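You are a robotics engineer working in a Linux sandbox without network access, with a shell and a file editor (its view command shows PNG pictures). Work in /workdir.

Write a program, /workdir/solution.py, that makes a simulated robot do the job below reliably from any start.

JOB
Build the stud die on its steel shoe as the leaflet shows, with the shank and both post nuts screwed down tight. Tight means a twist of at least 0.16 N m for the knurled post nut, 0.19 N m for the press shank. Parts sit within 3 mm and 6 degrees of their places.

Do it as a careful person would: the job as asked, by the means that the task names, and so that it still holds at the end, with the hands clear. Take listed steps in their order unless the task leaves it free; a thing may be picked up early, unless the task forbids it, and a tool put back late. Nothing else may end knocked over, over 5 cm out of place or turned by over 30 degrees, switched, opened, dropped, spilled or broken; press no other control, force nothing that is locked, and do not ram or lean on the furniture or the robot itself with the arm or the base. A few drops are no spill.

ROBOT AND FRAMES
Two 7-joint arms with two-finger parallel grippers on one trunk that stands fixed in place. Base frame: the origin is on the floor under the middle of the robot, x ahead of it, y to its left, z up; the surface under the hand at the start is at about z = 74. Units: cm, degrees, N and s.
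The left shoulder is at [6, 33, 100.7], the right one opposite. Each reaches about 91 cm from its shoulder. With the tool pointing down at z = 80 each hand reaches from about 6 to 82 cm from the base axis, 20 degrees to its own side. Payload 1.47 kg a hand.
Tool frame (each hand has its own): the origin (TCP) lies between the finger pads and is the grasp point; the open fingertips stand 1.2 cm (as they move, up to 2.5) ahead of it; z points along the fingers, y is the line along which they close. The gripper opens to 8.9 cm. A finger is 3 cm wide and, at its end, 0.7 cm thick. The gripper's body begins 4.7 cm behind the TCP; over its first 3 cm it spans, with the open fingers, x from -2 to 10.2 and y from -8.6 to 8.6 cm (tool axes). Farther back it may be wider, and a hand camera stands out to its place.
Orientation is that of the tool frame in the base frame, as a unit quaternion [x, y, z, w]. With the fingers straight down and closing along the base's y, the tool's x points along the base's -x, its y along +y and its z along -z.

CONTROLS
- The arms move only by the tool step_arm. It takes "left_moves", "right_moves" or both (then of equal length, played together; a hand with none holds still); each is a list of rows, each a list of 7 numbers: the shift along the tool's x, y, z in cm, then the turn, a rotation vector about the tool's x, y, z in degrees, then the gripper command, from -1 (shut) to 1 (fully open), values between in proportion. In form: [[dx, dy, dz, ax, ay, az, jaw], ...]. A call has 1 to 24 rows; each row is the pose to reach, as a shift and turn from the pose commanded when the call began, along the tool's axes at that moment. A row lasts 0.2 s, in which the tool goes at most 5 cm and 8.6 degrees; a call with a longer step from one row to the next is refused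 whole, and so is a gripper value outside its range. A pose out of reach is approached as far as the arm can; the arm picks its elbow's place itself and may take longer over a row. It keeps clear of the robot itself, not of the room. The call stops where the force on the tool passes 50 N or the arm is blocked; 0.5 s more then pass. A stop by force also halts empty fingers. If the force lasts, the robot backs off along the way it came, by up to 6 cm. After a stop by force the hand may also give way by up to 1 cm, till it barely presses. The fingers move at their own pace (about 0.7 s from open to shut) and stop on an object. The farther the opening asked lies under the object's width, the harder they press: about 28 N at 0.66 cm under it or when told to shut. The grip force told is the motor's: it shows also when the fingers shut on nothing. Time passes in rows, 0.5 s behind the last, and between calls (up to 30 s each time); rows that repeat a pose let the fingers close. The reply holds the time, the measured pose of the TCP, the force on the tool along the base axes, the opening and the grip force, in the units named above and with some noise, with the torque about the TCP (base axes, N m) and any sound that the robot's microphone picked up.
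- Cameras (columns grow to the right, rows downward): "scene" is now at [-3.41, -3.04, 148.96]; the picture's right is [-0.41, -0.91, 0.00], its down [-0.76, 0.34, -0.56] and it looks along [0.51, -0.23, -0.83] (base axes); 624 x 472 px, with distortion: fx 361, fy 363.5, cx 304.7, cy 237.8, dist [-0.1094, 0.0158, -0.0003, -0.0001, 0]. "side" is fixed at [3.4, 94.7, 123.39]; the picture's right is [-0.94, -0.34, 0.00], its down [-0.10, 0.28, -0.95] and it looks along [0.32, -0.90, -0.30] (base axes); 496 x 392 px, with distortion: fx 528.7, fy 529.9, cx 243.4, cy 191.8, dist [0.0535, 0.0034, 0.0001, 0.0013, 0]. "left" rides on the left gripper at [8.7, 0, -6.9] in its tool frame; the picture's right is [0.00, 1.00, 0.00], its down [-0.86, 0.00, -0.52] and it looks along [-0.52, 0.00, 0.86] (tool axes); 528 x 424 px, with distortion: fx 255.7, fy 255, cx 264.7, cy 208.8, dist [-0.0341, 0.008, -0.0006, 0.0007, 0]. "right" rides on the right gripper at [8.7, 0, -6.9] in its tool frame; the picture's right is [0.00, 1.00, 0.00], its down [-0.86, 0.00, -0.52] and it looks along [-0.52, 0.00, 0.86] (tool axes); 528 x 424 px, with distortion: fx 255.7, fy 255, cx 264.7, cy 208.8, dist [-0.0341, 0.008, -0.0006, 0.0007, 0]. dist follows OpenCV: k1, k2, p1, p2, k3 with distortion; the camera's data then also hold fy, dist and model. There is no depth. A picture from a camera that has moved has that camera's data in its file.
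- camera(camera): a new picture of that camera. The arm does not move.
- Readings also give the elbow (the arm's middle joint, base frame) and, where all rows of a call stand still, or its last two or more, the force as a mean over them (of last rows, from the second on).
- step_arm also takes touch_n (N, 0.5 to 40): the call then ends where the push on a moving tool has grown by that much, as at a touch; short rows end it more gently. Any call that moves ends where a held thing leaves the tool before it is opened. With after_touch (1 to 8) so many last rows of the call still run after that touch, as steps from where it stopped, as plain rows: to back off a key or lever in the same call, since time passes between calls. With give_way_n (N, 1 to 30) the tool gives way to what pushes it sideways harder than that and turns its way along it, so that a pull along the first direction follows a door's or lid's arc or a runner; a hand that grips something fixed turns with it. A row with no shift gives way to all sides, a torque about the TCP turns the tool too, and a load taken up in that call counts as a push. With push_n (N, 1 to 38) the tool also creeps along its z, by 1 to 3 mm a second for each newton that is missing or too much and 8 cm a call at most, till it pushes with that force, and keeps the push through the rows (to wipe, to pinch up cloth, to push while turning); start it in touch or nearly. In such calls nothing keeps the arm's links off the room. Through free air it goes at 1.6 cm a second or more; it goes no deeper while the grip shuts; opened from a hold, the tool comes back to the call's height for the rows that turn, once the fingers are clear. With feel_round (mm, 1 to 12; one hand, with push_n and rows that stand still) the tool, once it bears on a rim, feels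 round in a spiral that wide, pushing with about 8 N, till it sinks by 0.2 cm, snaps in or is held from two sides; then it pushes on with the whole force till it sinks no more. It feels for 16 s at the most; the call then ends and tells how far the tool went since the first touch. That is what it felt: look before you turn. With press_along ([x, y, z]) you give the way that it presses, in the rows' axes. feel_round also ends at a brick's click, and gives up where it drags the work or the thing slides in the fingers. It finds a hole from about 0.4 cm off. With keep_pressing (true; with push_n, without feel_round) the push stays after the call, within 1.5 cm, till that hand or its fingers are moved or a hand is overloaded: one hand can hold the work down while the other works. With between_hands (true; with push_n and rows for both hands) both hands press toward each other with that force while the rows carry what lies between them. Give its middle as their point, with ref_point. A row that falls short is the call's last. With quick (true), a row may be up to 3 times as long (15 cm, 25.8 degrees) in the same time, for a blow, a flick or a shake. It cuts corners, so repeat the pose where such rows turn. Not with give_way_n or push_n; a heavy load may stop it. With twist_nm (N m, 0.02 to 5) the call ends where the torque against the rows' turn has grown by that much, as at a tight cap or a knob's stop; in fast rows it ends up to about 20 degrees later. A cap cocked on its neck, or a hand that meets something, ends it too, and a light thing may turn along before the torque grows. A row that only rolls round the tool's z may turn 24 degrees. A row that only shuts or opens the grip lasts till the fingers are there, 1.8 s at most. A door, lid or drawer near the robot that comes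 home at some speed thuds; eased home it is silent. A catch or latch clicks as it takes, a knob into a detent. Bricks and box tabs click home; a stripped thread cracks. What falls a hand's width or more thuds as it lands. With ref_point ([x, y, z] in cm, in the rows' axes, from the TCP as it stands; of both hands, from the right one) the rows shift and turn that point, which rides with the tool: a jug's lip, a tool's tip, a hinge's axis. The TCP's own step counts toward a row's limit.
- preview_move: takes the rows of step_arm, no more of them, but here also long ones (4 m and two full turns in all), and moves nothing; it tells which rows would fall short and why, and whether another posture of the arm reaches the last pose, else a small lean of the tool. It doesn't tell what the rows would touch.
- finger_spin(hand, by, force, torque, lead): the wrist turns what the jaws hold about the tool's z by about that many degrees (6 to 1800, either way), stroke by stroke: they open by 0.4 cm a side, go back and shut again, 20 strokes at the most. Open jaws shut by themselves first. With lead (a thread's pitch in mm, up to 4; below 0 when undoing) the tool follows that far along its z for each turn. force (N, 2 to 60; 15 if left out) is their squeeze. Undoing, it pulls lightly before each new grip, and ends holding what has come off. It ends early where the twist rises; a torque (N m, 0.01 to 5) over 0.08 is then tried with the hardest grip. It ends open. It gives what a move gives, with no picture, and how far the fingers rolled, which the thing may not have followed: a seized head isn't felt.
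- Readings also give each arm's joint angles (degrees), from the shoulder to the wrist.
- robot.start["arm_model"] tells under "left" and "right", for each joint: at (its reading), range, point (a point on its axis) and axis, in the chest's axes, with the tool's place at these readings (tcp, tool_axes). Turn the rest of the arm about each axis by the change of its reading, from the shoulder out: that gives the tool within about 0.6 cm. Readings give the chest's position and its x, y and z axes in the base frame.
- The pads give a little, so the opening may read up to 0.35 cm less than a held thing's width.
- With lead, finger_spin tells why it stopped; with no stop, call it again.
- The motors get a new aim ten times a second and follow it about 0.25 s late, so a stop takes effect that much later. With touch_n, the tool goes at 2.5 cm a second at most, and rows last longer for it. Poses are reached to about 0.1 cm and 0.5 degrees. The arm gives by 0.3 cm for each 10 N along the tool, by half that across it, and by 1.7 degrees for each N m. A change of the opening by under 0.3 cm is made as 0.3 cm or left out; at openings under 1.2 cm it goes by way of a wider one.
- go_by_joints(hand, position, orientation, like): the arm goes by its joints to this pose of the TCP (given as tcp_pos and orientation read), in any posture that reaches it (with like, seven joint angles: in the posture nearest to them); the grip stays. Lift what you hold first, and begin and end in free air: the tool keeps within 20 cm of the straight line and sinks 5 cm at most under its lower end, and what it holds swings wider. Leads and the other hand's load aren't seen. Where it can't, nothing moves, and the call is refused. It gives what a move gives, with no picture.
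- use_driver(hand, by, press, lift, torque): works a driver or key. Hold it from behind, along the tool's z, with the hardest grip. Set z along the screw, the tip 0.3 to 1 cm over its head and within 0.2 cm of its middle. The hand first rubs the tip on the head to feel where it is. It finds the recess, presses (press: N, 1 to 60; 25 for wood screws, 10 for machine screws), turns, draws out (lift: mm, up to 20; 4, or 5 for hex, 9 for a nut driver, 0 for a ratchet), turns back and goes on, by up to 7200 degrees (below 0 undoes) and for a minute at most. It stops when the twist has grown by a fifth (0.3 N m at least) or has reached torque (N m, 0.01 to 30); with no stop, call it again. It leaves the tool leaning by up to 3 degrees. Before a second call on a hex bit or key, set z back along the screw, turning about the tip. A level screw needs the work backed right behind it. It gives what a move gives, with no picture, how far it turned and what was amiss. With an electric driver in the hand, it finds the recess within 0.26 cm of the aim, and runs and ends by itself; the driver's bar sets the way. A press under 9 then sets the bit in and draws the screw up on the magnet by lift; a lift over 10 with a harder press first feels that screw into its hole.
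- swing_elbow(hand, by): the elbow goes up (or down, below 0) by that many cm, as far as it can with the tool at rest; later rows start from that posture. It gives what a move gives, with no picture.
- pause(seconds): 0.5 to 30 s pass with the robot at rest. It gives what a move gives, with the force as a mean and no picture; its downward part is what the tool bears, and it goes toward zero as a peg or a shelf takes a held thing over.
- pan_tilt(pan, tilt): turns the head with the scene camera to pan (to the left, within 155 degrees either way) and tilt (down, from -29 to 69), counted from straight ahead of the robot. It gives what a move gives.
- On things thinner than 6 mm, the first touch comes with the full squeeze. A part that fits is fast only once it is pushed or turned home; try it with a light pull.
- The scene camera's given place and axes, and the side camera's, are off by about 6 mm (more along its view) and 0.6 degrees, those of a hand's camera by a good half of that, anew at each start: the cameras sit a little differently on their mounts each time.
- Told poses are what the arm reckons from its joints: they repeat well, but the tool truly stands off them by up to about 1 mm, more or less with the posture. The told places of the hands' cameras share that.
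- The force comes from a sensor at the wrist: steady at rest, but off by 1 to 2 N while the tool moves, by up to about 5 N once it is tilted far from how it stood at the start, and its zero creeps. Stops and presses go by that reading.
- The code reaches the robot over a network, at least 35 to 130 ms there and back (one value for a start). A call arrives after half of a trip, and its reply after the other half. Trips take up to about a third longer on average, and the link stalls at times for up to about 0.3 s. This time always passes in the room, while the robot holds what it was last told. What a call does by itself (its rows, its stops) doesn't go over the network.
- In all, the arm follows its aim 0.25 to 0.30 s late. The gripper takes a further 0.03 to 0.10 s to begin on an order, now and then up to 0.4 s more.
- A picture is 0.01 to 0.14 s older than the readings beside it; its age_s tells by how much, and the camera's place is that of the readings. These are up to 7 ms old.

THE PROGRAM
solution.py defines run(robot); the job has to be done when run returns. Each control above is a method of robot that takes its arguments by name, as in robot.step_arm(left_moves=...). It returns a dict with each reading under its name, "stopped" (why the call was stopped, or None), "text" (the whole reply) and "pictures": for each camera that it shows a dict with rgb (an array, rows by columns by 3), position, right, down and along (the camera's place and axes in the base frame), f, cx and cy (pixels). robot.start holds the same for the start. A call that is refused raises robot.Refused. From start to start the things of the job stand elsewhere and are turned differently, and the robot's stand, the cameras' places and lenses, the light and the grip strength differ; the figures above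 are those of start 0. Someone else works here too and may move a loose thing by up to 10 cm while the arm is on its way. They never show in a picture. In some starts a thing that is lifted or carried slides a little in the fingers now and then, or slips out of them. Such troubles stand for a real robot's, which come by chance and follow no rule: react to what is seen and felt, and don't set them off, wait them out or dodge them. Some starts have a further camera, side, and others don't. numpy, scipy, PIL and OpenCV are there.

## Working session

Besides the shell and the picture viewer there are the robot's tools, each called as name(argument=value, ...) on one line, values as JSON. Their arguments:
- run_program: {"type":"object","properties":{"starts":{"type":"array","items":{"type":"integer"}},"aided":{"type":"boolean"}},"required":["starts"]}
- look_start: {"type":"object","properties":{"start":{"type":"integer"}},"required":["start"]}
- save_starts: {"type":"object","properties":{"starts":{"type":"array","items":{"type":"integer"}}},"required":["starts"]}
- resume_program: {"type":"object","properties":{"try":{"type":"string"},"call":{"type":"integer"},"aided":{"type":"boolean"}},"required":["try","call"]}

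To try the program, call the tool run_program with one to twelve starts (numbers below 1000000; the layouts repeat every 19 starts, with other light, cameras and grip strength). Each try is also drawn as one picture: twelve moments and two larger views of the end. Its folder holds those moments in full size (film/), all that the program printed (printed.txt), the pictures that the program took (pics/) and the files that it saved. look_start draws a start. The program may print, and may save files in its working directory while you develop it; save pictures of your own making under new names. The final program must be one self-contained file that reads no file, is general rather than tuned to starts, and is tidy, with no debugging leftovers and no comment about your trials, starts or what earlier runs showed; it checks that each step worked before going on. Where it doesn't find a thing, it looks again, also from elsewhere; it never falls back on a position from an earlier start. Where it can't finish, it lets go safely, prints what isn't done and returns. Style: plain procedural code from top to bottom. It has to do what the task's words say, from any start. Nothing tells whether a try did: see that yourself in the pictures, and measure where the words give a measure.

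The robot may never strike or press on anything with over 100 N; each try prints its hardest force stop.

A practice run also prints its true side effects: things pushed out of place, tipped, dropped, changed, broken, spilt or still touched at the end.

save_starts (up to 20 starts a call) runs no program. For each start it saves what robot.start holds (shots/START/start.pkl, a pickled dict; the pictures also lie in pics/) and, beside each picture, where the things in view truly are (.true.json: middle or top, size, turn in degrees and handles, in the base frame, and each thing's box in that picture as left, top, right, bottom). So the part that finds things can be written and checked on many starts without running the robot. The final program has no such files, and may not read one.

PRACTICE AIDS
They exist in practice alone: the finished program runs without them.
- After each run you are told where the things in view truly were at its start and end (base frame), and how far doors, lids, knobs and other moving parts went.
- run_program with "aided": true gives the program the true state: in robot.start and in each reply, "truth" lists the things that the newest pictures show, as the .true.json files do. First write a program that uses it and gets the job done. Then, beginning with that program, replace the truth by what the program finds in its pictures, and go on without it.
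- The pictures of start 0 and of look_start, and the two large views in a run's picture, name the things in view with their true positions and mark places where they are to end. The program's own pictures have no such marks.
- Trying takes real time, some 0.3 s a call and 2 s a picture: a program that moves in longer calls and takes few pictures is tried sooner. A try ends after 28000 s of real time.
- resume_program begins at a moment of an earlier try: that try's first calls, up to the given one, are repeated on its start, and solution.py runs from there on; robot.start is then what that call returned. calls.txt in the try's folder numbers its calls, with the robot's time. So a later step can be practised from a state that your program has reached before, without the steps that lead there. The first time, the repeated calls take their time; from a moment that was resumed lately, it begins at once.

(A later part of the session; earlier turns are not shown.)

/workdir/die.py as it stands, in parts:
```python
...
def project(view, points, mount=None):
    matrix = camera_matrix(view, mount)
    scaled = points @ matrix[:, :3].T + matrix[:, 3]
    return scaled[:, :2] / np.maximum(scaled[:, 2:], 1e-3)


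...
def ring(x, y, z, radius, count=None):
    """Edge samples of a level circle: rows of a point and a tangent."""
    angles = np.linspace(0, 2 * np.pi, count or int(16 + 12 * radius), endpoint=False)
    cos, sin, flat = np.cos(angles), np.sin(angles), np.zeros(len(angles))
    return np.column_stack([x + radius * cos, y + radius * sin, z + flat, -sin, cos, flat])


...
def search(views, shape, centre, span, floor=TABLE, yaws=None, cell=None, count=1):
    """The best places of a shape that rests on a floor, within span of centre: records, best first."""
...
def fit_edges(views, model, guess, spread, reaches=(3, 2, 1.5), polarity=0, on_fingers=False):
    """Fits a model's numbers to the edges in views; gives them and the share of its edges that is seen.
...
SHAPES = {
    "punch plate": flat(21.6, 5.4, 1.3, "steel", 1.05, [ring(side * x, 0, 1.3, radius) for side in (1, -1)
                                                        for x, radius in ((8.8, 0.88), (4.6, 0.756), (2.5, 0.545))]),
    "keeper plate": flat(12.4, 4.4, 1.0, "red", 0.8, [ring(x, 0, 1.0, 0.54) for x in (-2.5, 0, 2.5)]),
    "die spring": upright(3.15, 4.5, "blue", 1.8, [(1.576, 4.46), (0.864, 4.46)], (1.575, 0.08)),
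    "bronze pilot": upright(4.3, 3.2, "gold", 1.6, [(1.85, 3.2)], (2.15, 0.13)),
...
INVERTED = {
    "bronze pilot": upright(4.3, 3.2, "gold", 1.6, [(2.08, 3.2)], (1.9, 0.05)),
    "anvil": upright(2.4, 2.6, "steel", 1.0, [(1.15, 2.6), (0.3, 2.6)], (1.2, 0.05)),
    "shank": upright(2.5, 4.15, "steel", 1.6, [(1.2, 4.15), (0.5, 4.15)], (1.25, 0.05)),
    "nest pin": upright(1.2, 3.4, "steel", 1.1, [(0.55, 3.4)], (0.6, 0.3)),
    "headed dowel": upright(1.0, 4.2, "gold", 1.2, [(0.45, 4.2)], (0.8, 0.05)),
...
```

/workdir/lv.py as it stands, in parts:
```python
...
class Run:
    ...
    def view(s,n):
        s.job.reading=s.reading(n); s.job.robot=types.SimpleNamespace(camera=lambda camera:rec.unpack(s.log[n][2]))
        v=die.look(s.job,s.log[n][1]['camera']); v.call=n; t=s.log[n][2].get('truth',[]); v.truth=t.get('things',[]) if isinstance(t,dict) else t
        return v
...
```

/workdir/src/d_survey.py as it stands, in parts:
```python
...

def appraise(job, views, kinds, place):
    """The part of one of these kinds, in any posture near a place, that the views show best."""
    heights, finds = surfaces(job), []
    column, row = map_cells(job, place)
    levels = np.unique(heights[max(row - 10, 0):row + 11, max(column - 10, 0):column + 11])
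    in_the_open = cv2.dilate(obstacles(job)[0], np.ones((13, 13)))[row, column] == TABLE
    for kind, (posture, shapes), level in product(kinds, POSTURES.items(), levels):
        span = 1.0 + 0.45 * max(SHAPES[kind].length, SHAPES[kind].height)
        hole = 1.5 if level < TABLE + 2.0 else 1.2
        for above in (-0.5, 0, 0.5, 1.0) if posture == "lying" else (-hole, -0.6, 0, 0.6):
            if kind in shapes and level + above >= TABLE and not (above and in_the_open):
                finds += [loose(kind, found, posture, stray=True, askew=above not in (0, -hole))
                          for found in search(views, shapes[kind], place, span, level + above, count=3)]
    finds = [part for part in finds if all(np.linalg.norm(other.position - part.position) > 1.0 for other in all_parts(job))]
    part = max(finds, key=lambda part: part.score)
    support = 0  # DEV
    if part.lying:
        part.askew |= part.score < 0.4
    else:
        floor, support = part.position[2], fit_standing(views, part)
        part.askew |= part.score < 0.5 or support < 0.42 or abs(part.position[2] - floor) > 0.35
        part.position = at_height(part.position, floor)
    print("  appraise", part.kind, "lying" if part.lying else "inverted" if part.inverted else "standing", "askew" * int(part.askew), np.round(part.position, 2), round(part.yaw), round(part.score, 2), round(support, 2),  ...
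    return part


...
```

```bash
cd /workdir; for s in 87 88 89; do echo "=== $s"; grep -E "^(KIND|IDENT|FAILED)|appraise|  grip [01]\.[0-9]? |  put.*False" runs/022_start$s/out.txt | sed -E 's/ \| \{.*\}/ /' | grep -v "^  appraise.*XX" | awk '/^KIND/{print; next} /appraise/{a=$0; next} /IDENT/{split($0,f,"|"); print "   " f[1] f[3] " ->" a; next} {print}' | sed -E 's/  appraise//' | cut -c1-150; done; cat t28.py
```

```text
=== 87
KIND anvil 79.9 44
   IDENT standing  64  -> anvil standing  [32.95 17.99 74.  ] 0 0.86 0.81 [0.86, 0.79, 0.46]
   IDENT lying  88  -> anvil lying  [33.03 17.88 74.  ] 30 0.67 0 [0.25, 0.28, 0.67]
FAILED anvil OutOfReach('the right arm fell short') ; looking again
KIND nest pin 293.2 135
   IDENT standing  156  -> nest pin standing askew [40.98 12.2  74.  ] 0 0.77 0.38 [0.77, 0.66, 0.18]
FAILED nest pin AssertionError() ; looking again
KIND bronze pilot 425.5 196
   IDENT standing  215  -> bronze pilot standing  [53.09  4.05 74.  ] 0 0.74 0.89 [0.74, 0.55, 0.2]
   IDENT lying  233  -> bronze pilot inverted askew [53.26  6.11 74.  ] 0 0.46 0.33 [0.42, 0.46, 0.23]
FAILED bronze pilot Trouble('the bronze pilot is not where it was') ; looking again
KIND shank 710.1 323
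   IDENT lying  331  -> shank lying  [ 31.48 -30.17  74.  ] 0 0.54 0 [0.25, 0.22, 0.54]
   IDENT standing  363  -> shank standing  [ 57.03 -15.88  74.  ] 0 0.76 0.61 [0.76, 0.6, 0.23]
   IDENT lying  380  -> shank lying  [ 57.03 -13.82  74.  ] 50 0.57 0 [0.31, 0.21, 0.57]
   IDENT inverted  413  -> shank inverted  [ 57.11 -15.9   74.  ] 0 0.85 0.59 [0.59, 0.85, 0.2]
   IDENT standing  444  -> shank standing  [ 57.04 -15.88  74.  ] 0 0.74 0.63 [0.74, 0.59, 0.23]
KIND headed dowel 1006.5 444
  grip 1.6 [0.   0.   5.75] [0.2, 0.4, 0.1] [44.7, 59.8, 19.8, 55.6, -18.1, 67.4, -7.8]
   IDENT standing  460  -> headed dowel standing  [47.09 12.01 74.  ] 0 0.77 0.57 [0.77, 0.5, 0.14]
FAILED headed dowel AssertionError() ; looking again
KIND punch 1243.3 546
   IDENT standing  567  -> punch standing  [57.17 -1.87 74.  ] 0 0.87 0.77 [0.87, 0.51, 0.25]
   IDENT lying  589  -> punch lying  [ 59.18 -23.97  74.  ] 190 0.64 0 [0.26, 0.33, 0.64]
  grip 0.0 [1.7  0.   4.96] [0.4, -0.1, 5.9] [-19.8, 42.3, 9.5, 98.0, 44.0, 67.8, -136.9]
FAILED punch Trouble('the punch was not gripped') ; looking again
KIND stop collar 1636.5 713
   IDENT standing  731  -> stop collar standing  [24.96 18.09 74.  ] 0 0.85 0.7 [0.85, 0, 0.42]
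FAILED stop collar OutOfReach('the right arm fell short') ; looking again
KIND die spring 1985.2 863
   IDENT standing  881  -> die spring standing  [ 51.09 -11.93  74.  ] 0 0.92 0.93 [0.92, 0, 0.29]
   IDENT lying  899  -> die spring lying  [57.03 -8.27 74.  ] 80 0.62 0 [0.28, 0, 0.62]
KIND post nut 2108.7 912
   IDENT standing  929  -> post nut standing  [ 50.99 -33.96  74.  ] 0 0.96 0.96 [0.96, 0, 0]
=== 88
KIND anvil 79.1 44
   IDENT standing  63  -> anvil standing  [ 65.99 -14.1   74.  ] 0 0.8 0.75 [0.8, 0.73, 0.44]
   IDENT lying  86  -> anvil lying  [50.   -6.26 74.  ] 140 0.65 0 [0.23, 0.3, 0.65]
   IDENT inverted  116  -> anvil standing  [50.27 -6.14 74.  ] 0 0.88 0.78 [0.88, 0.77, 0.43]
   IDENT standing  147  -> anvil standing  [50.05 -6.16 74.  ] 0 0.88 0.78 [0.88, 0.77, 0.44]
KIND nest pin 347.5 147
   IDENT standing  163  -> nest pin standing  [56.13 -8.01 74.  ] 0 0.74 0.45 [0.74, 0.56, 0.16]
FAILED nest pin AssertionError() ; looking again
KIND bronze pilot 452.9 198
   IDENT standing  215  -> bronze pilot standing  [ 67.99 -28.17  74.  ] 0 0.72 0.85 [0.72, 0.56, 0.28]
FAILED bronze pilot AssertionError() ; looking again
KIND shank 570.3 256
   IDENT lying  262  -> shank lying  [ 52.9  -56.76  74.  ] 160 0.51 0 [0.25, 0.18, 0.51]
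FAILED shank OutOfReach('the right arm fell short') ; looking again
KIND headed dowel 716.7 327
   IDENT standing  343  -> headed dowel standing  [62.04 -8.08 74.  ] 0 0.81 0.75 [0.81, 0.53, 0.19]
FAILED headed dowel AssertionError() ; looking again
KIND punch 863.8 395
   IDENT standing  419  -> punch standing  [46.03 -0.28 74.  ] 0 0.9 0.81 [0.9, 0.47, 0.24]
   IDENT lying  439  -> punch lying  [46.3  -0.11 74.  ] 220 0.74 0 [0.26, 0.4, 0.74]
  grip 0.0 [ 1.76 -0.    4.92] [1.3, 1.1, 8.2] [-5.6, 53.9, 35.0, 88.1, 14.4, 73.1, -128.5]
FAILED punch Trouble('the punch was not gripped') ; looking again
KIND stop collar 1129.5 515
   IDENT standing  533  -> stop collar standing  [ 66.04 -14.21  74.  ] 0 0.9 0.74 [0.9, 0, 0.37]
   IDENT lying  553  -> stop collar lying  [43.85 16.19 74.  ] 0 0.53 0 [0.49, 0, 0.53]
KIND die spring 1260.2 567
   IDENT standing  584  -> die spring standing  [ 62.04 -48.16  74.  ] 0 0.91 0.91 [0.91, 0, 0.27]
   IDENT lying  604  -> die spring lying  [ 62.45 -47.96  74.  ] 160 0.58 0 [0.23, 0, 0.58]
KIND post nut 1379.3 616
  grip 0.0 [0.02 0.   2.64] [-0.3, -1.3, -0.3] [11.6, 52.6, -49.0, 92.7, 45.8, 56.7, -22.8]
FAILED post nut Trouble('the post nut was not gripped') ; looking again
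=== 89
KIND anvil 75.8 44
   IDENT standing  65  -> anvil standing  [43.01  4.02 74.  ] 0 0.86 0.75 [0.86, 0.73, 0.43]
   IDENT lying  82  -> anvil lying  [46.99 -8.15 74.  ] 150 0.68 0 [0.26, 0.3, 0.68]
   IDENT inverted  112  -> anvil standing  [46.99 -8.11 74.  ] 0 0.94 0.82 [0.94, 0.81, 0.46]
   IDENT standing  143  -> anvil standing  [43.09  3.81 74.  ] 0 0.87 0.78 [0.87, 0.78, 0.44]
KIND nest pin 322.2 143
   IDENT standing  159  -> nest pin standing  [51.07 -7.98 74.  ] 0 0.66 0.44 [0.66, 0.5, 0.12]
FAILED nest pin AssertionError() ; looking again
KIND bronze pilot 423.0 192
   IDENT standing  209  -> bronze pilot standing  [ 63.03 -22.01  74.  ] 0 0.81 0.96 [0.81, 0.55, 0.3]
   IDENT lying  226  -> bronze pilot standing askew [ 63.06 -24.14  74.  ] 0 0.48 0.31 [0.48, 0.47, 0.32]
FAILED bronze pilot Trouble('the bronze pilot is not where it was') ; looking again
KIND shank 614.7 285
   IDENT lying  291  -> shank lying  [ 63.04 -49.15  74.  ] 60 0.56 0 [0.3, 0.23, 0.56]
   IDENT standing  324  -> shank standing  [ 48.93 -46.01  74.  ] 0 0.81 0.66 [0.81, 0.6, 0.23]
   IDENT lying  343  -> shank lying  [ 49.44 -45.4   74.  ] 160 0.55 0 [0.27, 0.2, 0.55]
   IDENT inverted  373  -> shank inverted  [ 49.02 -45.89  74.  ] 0 0.88 0.62 [0.61, 0.88, 0.22]
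   IDENT standing  406  -> shank standing  [ 49.05 -45.94  74.  ] 0 0.78 0.67 [0.78, 0.57, 0.23]
KIND headed dowel 901.4 406
  grip 1.6 [0.02 0.   5.7 ] [0.7, 1.1, 0.3] [16.7, 43.2, 25.8, 87.4, -21.5, 54.4, -41.1]
   IDENT standing  422  -> headed dowel standing  [ 62.97 -12.04  74.  ] 0 0.76 0.72 [0.76, 0.49, 0.11]
FAILED headed dowel AssertionError() ; looking again
KIND punch 1091.3 493
   IDENT standing  509  -> punch standing  [ 63.06 -13.97  74.  ] 0 0.84 0.79 [0.84, 0.51, 0.28]
   IDENT lying  527  -> punch lying  [ 64.84 -16.    74.  ] 140 0.64 0 [0.31, 0.38, 0.64]
  grip 0.0 [1.74 0.   5.01] [0.0, 0.4, 6.8] [63.9, 45.7, -34.9, 105.0, -42.8, 39.6, 121.4]
FAILED punch Trouble('the punch was not gripped') ; looking again
KIND stop collar 1375.3 624
   IDENT standing  642  -> stop collar standing  [ 41.05 -10.02  74.  ] 0 0.91 0.81 [0.91, 0, 0.42]
   IDENT lying  661  -> stop collar lying  [44.99 -7.4  74.  ] 150 0.58 0 [0.47, 0, 0.58]
KIND die spring 1490.0 674
   IDENT standing  690  -> die spring standing  [ 59.01 -46.01  74.  ] 0 0.93 0.91 [0.93, 0, 0.29]
   IDENT lying  708  -> die spring lying  [ 58.99 -45.55  74.  ] 80 0.59 0 [0.28, 0, 0.59]
KIND post nut 1599.1 721
   IDENT standing  738  -> post nut standing  [ 40.95 -50.02  74.  ] 0 0.96 0.98 [0.96, 0, 0]
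import kin,numpy as np,sys,die
from scipy.spatial.transform import Rotation as R
log=kin.slim(sys.argv[1]); a,b=int(sys.argv[2]),int(sys.argv[3]); last=None
for n,(nm,k,r) in enumerate(log):
    if not a<=n<=b or nm=='camera': continue
    if isinstance(r,str): print(n,nm,r[:150]); continue
    h=k.get('hand') or ('left' if 'left_moves' in k else 'right')
    p=np.array(r[h+'_tcp_pos'])
    if last is not None and np.linalg.norm(p-last)<float(sys.argv[4]) and not r['stopped']: continue
    last=p
    print(n,nm[:4],h[0],p.round(1),np.round(die.attitude(R.from_quat(r[h+'_orientation']).as_matrix())),np.round(r[h+'_joint angles']).astype(int),np.round(r[h+'_elbow']),r[h+'_grip_width'],(r['stopped'] or '')[:40], r[h+'_ft_force'] if r['stopped'] and 'touch_n' not in k else '')
```

```bash
cd /workdir; cat dv.py; cat > t30.py <<'E'
# crops of the identify views of run 022 for a kind and label
import sys,lv,numpy as np,cv2,die
from dv import *
def idents(run):
    R=lv.Run(run); out=[]
    for l in R.out:
        if l.startswith('IDENT'):
            f=[x.strip() for x in l[5:].split('|')]; n=int(f[2]); cams=[c for c in R.cams if c<=n][-3:]
            out.append((f[0],f[1],cams,np.array(eval(f[3])),float(f[4]),eval(f[5])))
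    return R,out
def crop(v,p,half=30,zoom=5):
    c=project(v,np.array([p]))[0]; M=np.array([[zoom,0,(half-c[0])*zoom],[0,zoom,(half-c[1])*zoom]])
    return (np.clip(cv2.warpAffine(v.image,M,(2*half*zoom,)*2,flags=cv2.INTER_CUBIC),0,1)*255).astype(np.uint8)
if __name__=='__main__':
    kind=sys.argv[1]; labels=sys.argv[2].split(','); rows=[]
    for s in sys.argv[3].split(','):
        R,I=idents('022_start'+s)
        for lab in labels:
            for l,k,cams,p,y,t in I:
                if l==lab and k==kind:
                    rows.append(np.hstack([crop(R.view(c),p+[0,0,1.5],int(sys.argv[4]),int(sys.argv[5])) for c in cams])); break
    n=len(labels); rows+= [0*rows[0]]*(-len(rows)%n)
    cv2.imwrite('tmp/m.png',np.vstack([np.hstack(rows[i:i+n]) for i in range(0,len(rows),n)])[...,::-1])
E
python t30.py anvil standing,inverted 86,88,89 32 4
```

```text
import pickle,numpy as np,cv2
from die import *
np.set_printoptions(suppress=True,linewidth=200,precision=3)
def J(s): return pickle.load(open(f'tmp/job{s}.pkl','rb'))
def show(view,edges=None,box=None,S=3,mount=None,centre=None,half=60):
    im=(np.clip(view.image*1.25,0,1)**0.65*255).astype(np.uint8)[:,:,::-1]
    if centre is not None:
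        u=project(view,np.array([centre],float))[0].astype(int); box=(u[0]-half,u[1]-half,u[0]+half,u[1]+half)
    x0,y0,x1,y1=box or (0,0,528,424)
    im=cv2.warpAffine(np.ascontiguousarray(im),np.array([[S,0,(.5-x0)*S-.5],[0,S,(.5-y0)*S-.5]]),(int((x1-x0)*S),int((y1-y0)*S)),flags=cv2.INTER_CUBIC)
    if edges is not None:
        for u in project(view,edges[:,:3],mount):
            if np.abs(u).max()<3000: cv2.circle(im,tuple(np.round((u-[x0,y0]+.5)*S-.5).astype(int).tolist()),1,(0,255,0),-1)
    return im
def tile(ims,cols,out='tmp/m.png',labels=None):
    h=max(i.shape[0] for i in ims); w=max(i.shape[1] for i in ims); M=np.zeros(((len(ims)+cols-1)//cols*h,cols*w,3),np.uint8)
    for k,i in enumerate(ims):
        M[k//cols*h:k//cols*h+i.shape[0],k%cols*w:k%cols*w+i.shape[1]]=i
        if labels: cv2.putText(M,str(labels[k]),(k%cols*w+3,k//cols*h+12),0,0.42,(0,255,255),1)
    cv2.imwrite(out,M)
```

View /workdir/tmp/m.png

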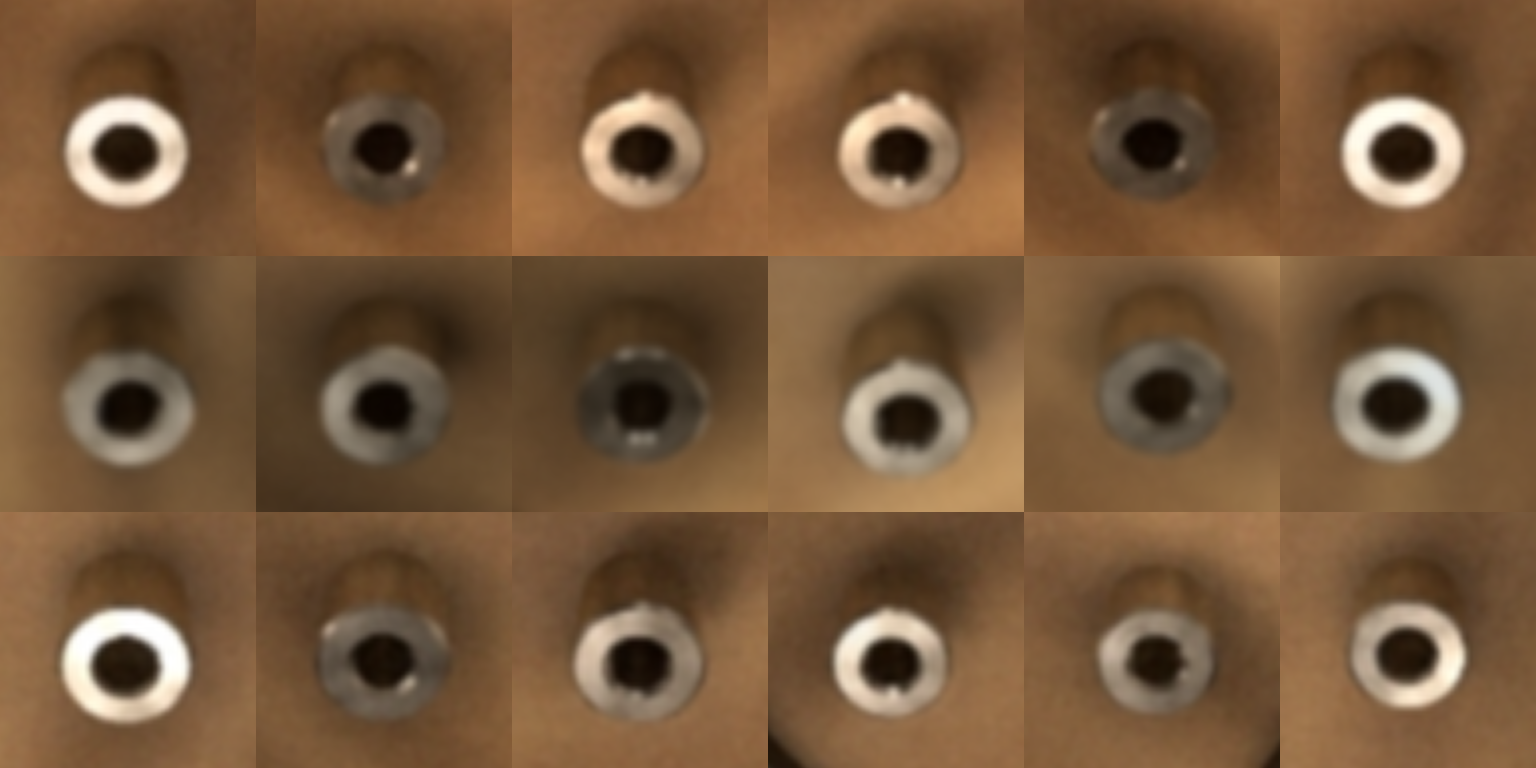

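```bash
cd /workdir; cat > t31.py <<'E'
import sys,t30,numpy as np
from dv import *
def rings(views,p,guess):
    # guess: list of (r,z)
    def model(n,_): return np.vstack([ring(n[0],n[1],74+n[3+2*i],n[2+2*i],48) for i in range(len(guess))]),None
    g=[*p[:2]]+[x for rz in guess for x in rz]
    return fit_edges(views,model,g,[.1,.1]+[.1,.1]*len(guess),(4,3,2,1.5))
for s in (86,87,88,89):
    R,I=t30.idents('022_start%d'%s)
    for l,k,cams,p,y,t in I:
        if l=='lying' or k not in ('anvil','bronze pilot','shank'): continue
        V=[R.view(c) for c in cams]
        sh=(SHAPES if l=='standing' or k=='anvil' else INVERTED)[k]
        f=search(V,sh,p,1.0)[0]
        g={'anvil':[(1.1,2.6),(.54,2.45)],'bronze pilot':[(1.85,3.2)] if l=='standing' else [(2.08,3.2)],'shank':[(1.1,4.15)] if l=='standing' else [(1.2,4.15),(.5,4.15)]}[k]
        n,sup=rings(V,f.position,g); print(s,k,l,np.round(n[2:],3),round(sup,2))
E
python t31.py; python t30.py "bronze pilot" standing,lying,inverted 86,87,89 45 2; cp tmp/m.png tmp/m1.png;  python t30.py "stop collar" standing,lying 86,88,89 40 3
```

```text
86 anvil standing [1.111 2.542 0.548 2.426] 0.83
86 anvil inverted [1.113 2.557 0.608 2.577] 0.75
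86 anvil standing [1.116 2.568 0.542 2.414] 0.77
86 bronze pilot standing [1.853 3.177] 0.92
86 bronze pilot inverted [2.039 3.158] 0.78
86 bronze pilot standing [1.857 3.148] 0.94
86 shank standing [1.134 4.214] 0.67
86 shank inverted [1.244 4.133 0.549 4.089] 0.97
86 shank standing [1.137 4.191] 0.69
87 anvil standing [1.104 2.52  0.553 2.485] 0.8
87 bronze pilot standing [1.848 3.227] 0.9
87 shank standing [1.247 4.041] 0.78
87 shank inverted [1.244 4.163 0.543 4.059] 0.92
87 shank standing [1.246 4.03 ] 0.79
88 anvil standing [1.114 2.537 0.523 2.4  ] 0.75
88 anvil inverted [1.105 2.556 0.586 2.552] 0.81
88 anvil standing [1.107 2.539 0.587 2.557] 0.85
88 bronze pilot standing [1.843 3.183] 0.85
89 anvil standing [1.109 2.531 0.549 2.409] 0.75
89 anvil inverted [1.102 2.546 0.603 2.563] 0.89
89 anvil standing [1.101 2.549 0.611 2.58 ] 0.76
89 bronze pilot standing [1.849 3.153] 0.96
89 shank standing [1.129 4.208] 0.76
89 shank inverted [1.245 4.145 0.548 4.086] 0.97
89 shank standing [1.129 4.206] 0.69
```

View /workdir/tmp/m1.png

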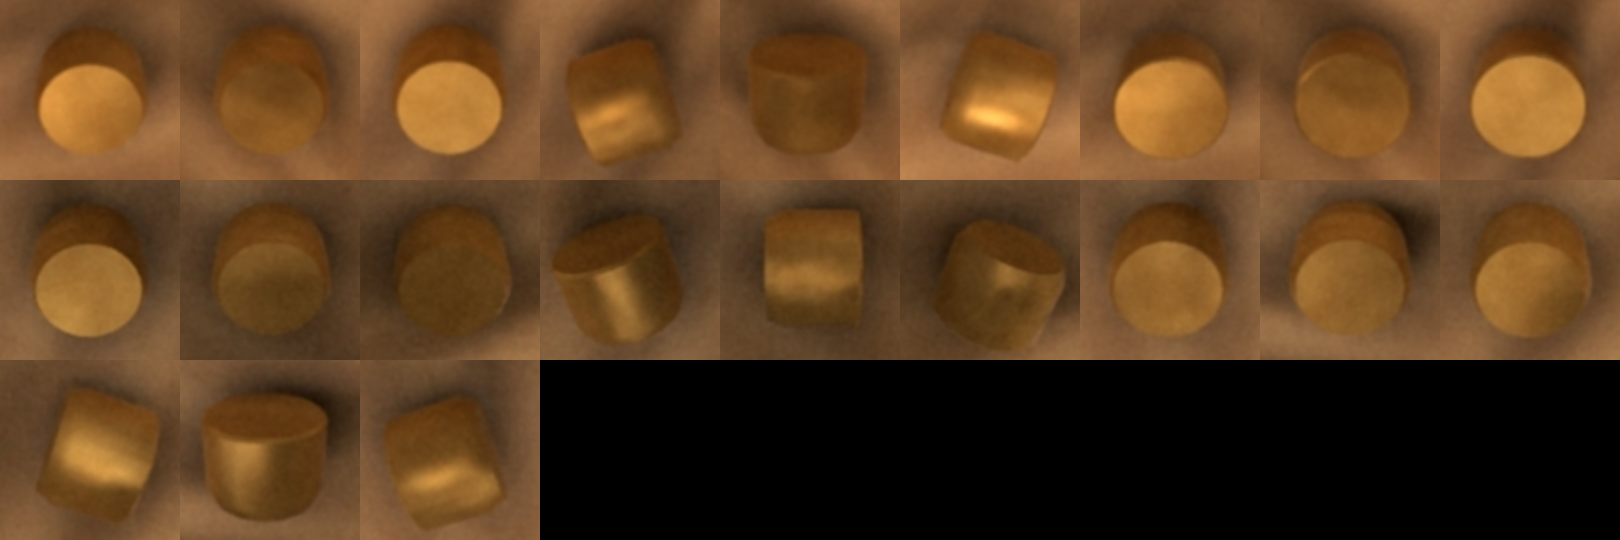

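View /workdir/tmp/m.png

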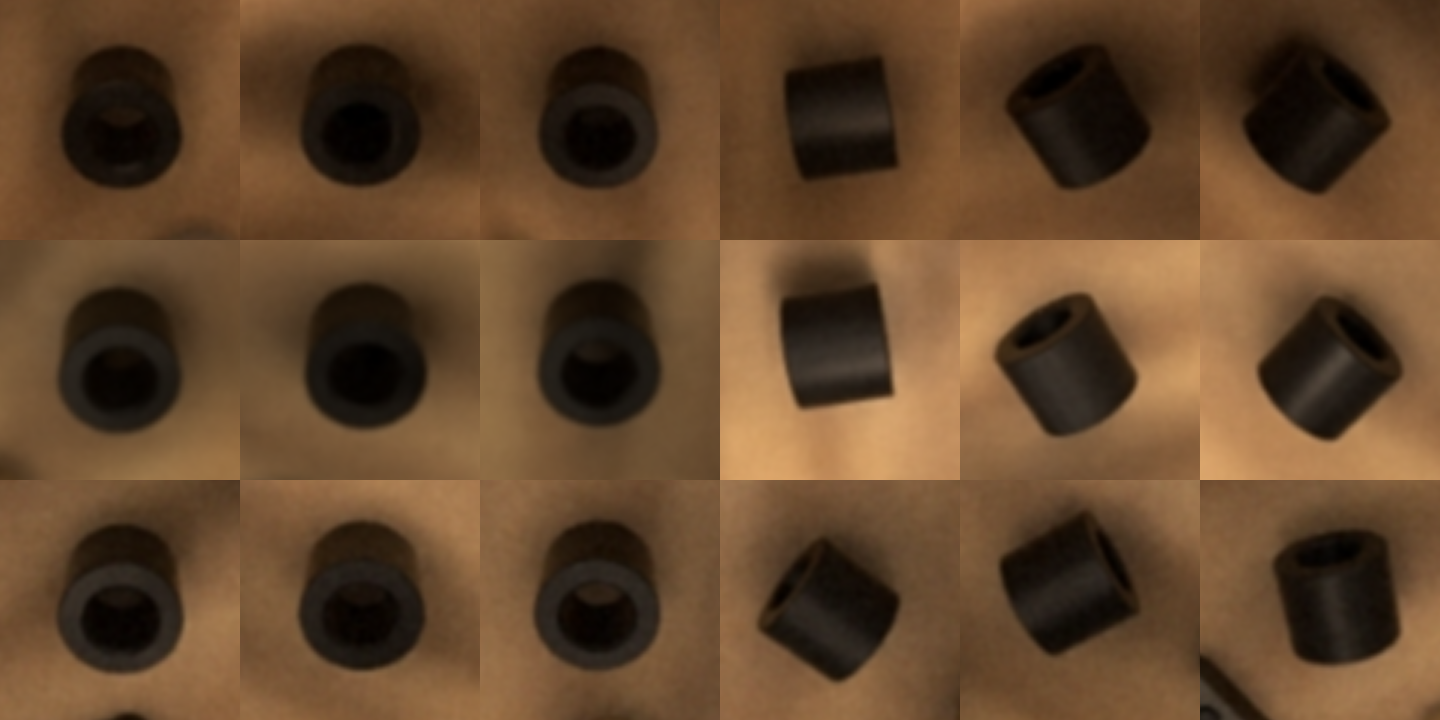

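```bash
cd /workdir; grep -h "IDENT.*anvil" runs/022_start8[6789]/out.txt | cut -c1-170; python t30.py anvil standing,inverted 86,88,89 18 7; python - <<'E'
import cv2,numpy as np
im=cv2.imread('/workdir/tmp/m.png').astype(np.float32)/255
cv2.imwrite('/workdir/tmp/m.png',(np.clip(im*1.3,0,1)**0.55*255).astype(np.uint8))
E
```

```text
IDENT standing | anvil | 65 | [43.05, 0.0, 74.0] | -138 | {(43.0, 0.0, 75.3): (0, 2), (35.8, -8.4, 75.3): (0, 53)}
IDENT lying | anvil | 86 | [41.05, 0.0, 74.0] | -137 | {(41.3, -0.3, 75.1): (90, -46), (35.8, -8.4, 75.3): (0, 53)}
IDENT inverted | anvil | 109 | [41.05, 0.0, 74.0] | -343 | {(41.1, 0.1, 75.3): (180, -74), (35.8, -8.4, 75.3): (0, 53)}
IDENT standing | anvil | 138 | [41.05, 0.0, 74.0] | -77 | {(41.1, 0.0, 75.3): (0, -131), (35.8, -8.4, 75.3): (0, 53)}
IDENT standing | anvil | 64 | [33.03, 18.03, 74.0] | -118 | {(33.0, 18.0, 75.3): (0, 123), (53.5, 16.4, 75.3): (0, -119)}
IDENT lying | anvil | 88 | [33.03, 18.03, 74.0] | -148 | {(33.2, 17.8, 75.1): (90, 122), (53.5, 16.4, 75.3): (0, -119)}
IDENT standing | anvil | 63 | [66.0, -14.11, 74.0] | -163 | {(66.0, -20.5, 75.3): (0, -81), (66.0, -14.0, 75.3): (0, 20)}
IDENT lying | anvil | 86 | [50.0, -6.11, 74.0] | -222 | {(66.0, -20.5, 75.3): (0, -81), (50.1, -6.2, 75.1): (90, -132)}
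IDENT inverted | anvil | 116 | [50.0, -6.11, 74.0] | -29 | {(66.0, -20.5, 75.3): (0, -81), (50.2, -6.1, 75.3): (180, -155)}
IDENT standing | anvil | 147 | [50.0, -6.11, 74.0] | -29 | {(66.0, -20.5, 75.3): (0, -81), (50.0, -6.1, 75.3): (0, 61)}
IDENT standing | anvil | 65 | [42.99, 4.0, 74.0] | -135 | {(39.5, -4.6, 75.3): (0, -34), (43.0, 4.0, 75.3): (0, -75)}
IDENT lying | anvil | 82 | [46.99, -8.0, 74.0] | -209 | {(39.5, -4.6, 75.3): (0, -34), (47.0, -8.2, 75.1): (90, -119)}
IDENT inverted | anvil | 112 | [46.99, -8.0, 74.0] | -89 | {(39.5, -4.6, 75.3): (0, -34), (47.0, -8.1, 75.3): (180, -107)}
IDENT standing | anvil | 143 | [42.99, 4.0, 74.0] | -75 | {(39.5, -4.6, 75.3): (0, -34), (43.1, 3.8, 75.3): (0, -57)}
```

View /workdir/tmp/m.png

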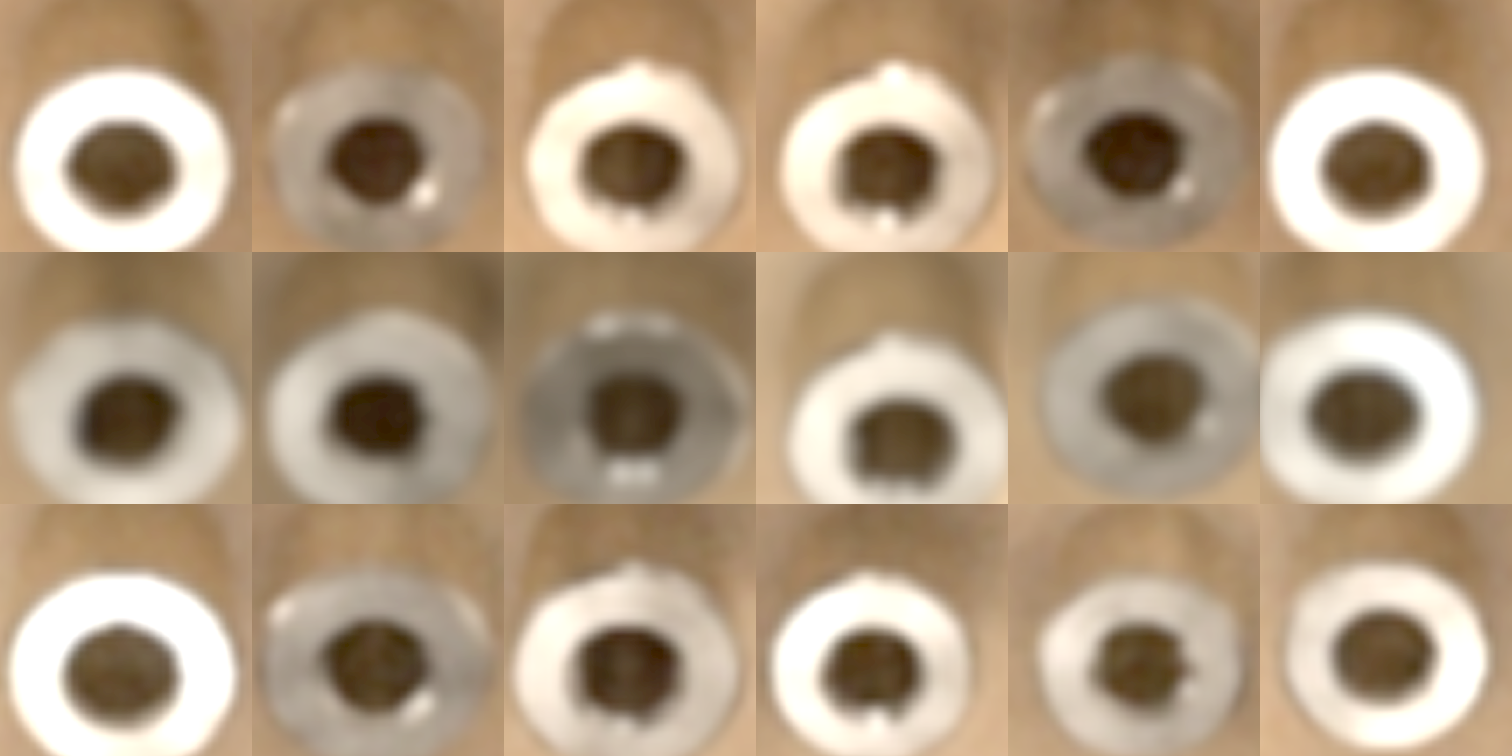

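```bash
cd /workdir; python t28.py 022_start86 600 620 0; echo; grep -n -B6 "OutOfReach('" runs/022_start8[78]/out.txt | cut -c1-200 | grep -v "IDENT\|appraise"; cat kin.py
```

```text
600 step r [ 57.1 -44.6  84.4] [-162.   50.] [-10  31 -28 130 -72 -52  33] [ 24. -39. 123.] 4.28  
601 step r [ 57.1 -44.6  84.4] [-162.   50.] [-10  31 -28 130 -72 -52  33] [ 24. -39. 123.] 4.28  
603 step r [ 57.3 -44.7  81.8] [-160.   50.] [-11  36 -26 129 -68 -55  29] [ 26. -40. 122.] 4.28  
604 step r [ 57.4 -44.7  77.3] [-160.   50.] [-13  44 -24 128 -62 -58  22] [ 29. -40. 119.] 4.28  
605 step r [ 57.4 -44.7  77.3] [-160.   50.] [-13  44 -24 128 -62 -57  23] [ 29. -40. 119.] 3.0  
606 step r [ 57.4 -44.7  80.3] [-160.   50.] [-12  38 -25 129 -67 -55  27] [ 27. -40. 121.] 3.0  
607 step r [ 57.4 -44.7 108. ] [-160.   50.] [  -5   10  -33  102 -120  -54   94] [ 15. -37. 129.] 3.0  
608 go_by_joints it found no way there; nothing moved
609 step r [ 58.7 -45.3  84.6] [144.  -5.] [   7   77  -79   49 -107  -95  175] [ 35. -35. 106.] 3.0  
610 step r [ 58.4 -45.3  86.5] [144.  -5.] [   7   75  -78   49 -109  -96  175] [ 35. -35. 107.] 3.0  
611 go_by_joints it found no way there; nothing moved
612 step r [ 59.3 -46.   83.7] [-101.   39.] [ -24   79  -30   28 -116  -95   61] [ 32. -47. 102.] 3.0  

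runs/022_start87/out.txt-19-  sight anvil right 0 0.0 212 0.0 0.62 1.0 [ 0.12 -0.18] -1.5
runs/022_start87/out.txt-20-  down [ 0.01 -0.04 -0.01] None
runs/022_start87/out.txt-21-  grip 2.35 [-1.44  0.    1.53] [0.2, 0.1, 0.3] [30.0, 42.8, 37.2, 100.4, -33.4, 48.2, 52.2]
runs/022_start87/out.txt-22-  put anvil lying True [33. 18. 77.] 2 0.0 [-0.01 -0.03  0.03]
runs/022_start87/out.txt-23-  unfold right [94.4, 25.3, -19.6, 117.1, -65.4, 42.1, 123.8] [31. 18. 84.] 182 50
runs/022_start87/out.txt:24:FAILED anvil OutOfReach('the right arm fell short') ; looking again
--
runs/022_start87/out.txt-228-  down [-0.07  0.01 -0.  ] None
runs/022_start87/out.txt-229-  grip 2.88 [ 0.07 -0.    3.7 ] [0.5, -0.2, 0.0] [64.7, 26.1, 4.4, 116.2, -2.8, 38.0, 0.7]
runs/022_start87/out.txt-230-  put stop collar  True [25. 18. 78.] -110 0.0 [0.01 0.01 0.  ]
runs/022_start87/out.txt-233-  unfold right [77.4, 38.0, -1.5, 81.3, -16.3, 92.4, -26.7] [24. 19. 84.] 300 -40
runs/022_start87/out.txt:234:FAILED stop collar OutOfReach('the right arm fell short') ; looking again
--
runs/022_start88/out.txt-85-  end shade 1.65
runs/022_start88/out.txt-86-  unfold right [-2.9, 25.8, -25.4, 114.7, 16.1, 43.0, -17.8] [ 51. -56.  84.] 160 50
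runs/022_start88/out.txt-87-  sight shank right 50 0.0 160 4.0 0.7 1.0 [0.24 0.  ] 1.5
runs/022_start88/out.txt-88-  down [ 0.01 -0.06  0.02] None
runs/022_start88/out.txt-89-  grip 2.47 [1.28 0.   4.39] [-1.2, -0.7, -0.6] [-11.5, 38.4, -24.8, 146.3, -23.5, -56.8, 17.2]
runs/022_start88/out.txt-90-  unfold right [-11.1, 31.1, -26.2, 148.8, -26.0, -52.1, 17.3] [ 54. -45.  81.] -194 -40.0
runs/022_start88/out.txt:91:FAILED shank OutOfReach('the right arm fell short') ; looking again
import numpy as np,pickle,glob,cv2
from scipy.spatial.transform import Rotation as R
def rod(v): return cv2.Rodrigues(np.asarray(v,float))[0]
class Arm:
    def __init__(s,m):
        s.at=np.array(m['at']); s.p=np.array(m['point'])+[0,0,100.7]; s.a=np.array(m['axis']); s.tcp=np.array(m['tcp'])+[0,0,100.7]; s.ax=np.array(m['tool_axes']).T; s.range=np.array(m['range'])
    def fk(s,q):
        Rm=np.eye(3); t=np.zeros(3); P=[];A=[]
        for i in range(7):
            p=Rm@s.p[i]+t; a=Rm@s.a[i]; P.append(p);A.append(a)
            r=rod(a/np.linalg.norm(a)*np.radians(q[i]-s.at[i])); Rm=r@Rm; t=r@(t-p)+p
        return Rm@s.tcp+t,Rm@s.ax,np.array(P),np.array(A)
    def step(s,q,pos,ax,W=np.ones(7),n=3):
        for _ in range(n):
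            p,r,P,A=s.fk(q); e=np.r_[(pos-p)/100,R.from_matrix(ax@r.T).as_rotvec()]
            J=np.vstack([np.cross(A,(p-P)/100).T,A.T])*W
            q=q+np.degrees(W*(J.T@np.linalg.solve(J@J.T+1e-6*np.eye(6),e)))
        return q
def slim(run):
    import os
    f='tmp/slim_'+run+'.pkl'
    if not os.path.exists(f):
        log=pickle.load(open(f'runs/{run}/log.pkl','rb'))
        pickle.dump([(n,k,r if isinstance(r,str) else {a:b for a,b in r.items() if a!='pictures'}) for n,k,r in log],open(f,'wb'))
    return pickle.load(open(f,'rb'))
def moves(log):
    last=log[0][2]
    for n,(nm,k,r) in enumerate(log[1:],1):
        if isinstance(r,str) or nm=='camera': continue
        if nm=='step_arm':
            h='left' if 'left_moves' in k else 'right'
            p0=np.array(last[h+'_tcp_pos']); a0=R.from_quat(last[h+'_orientation']).as_matrix()
            yield n,h,last,r,[(p0+a0@np.array(x[:3]),a0@rod(np.radians(x[3:6]))) for x in k[h+'_moves']]
        last=r
```

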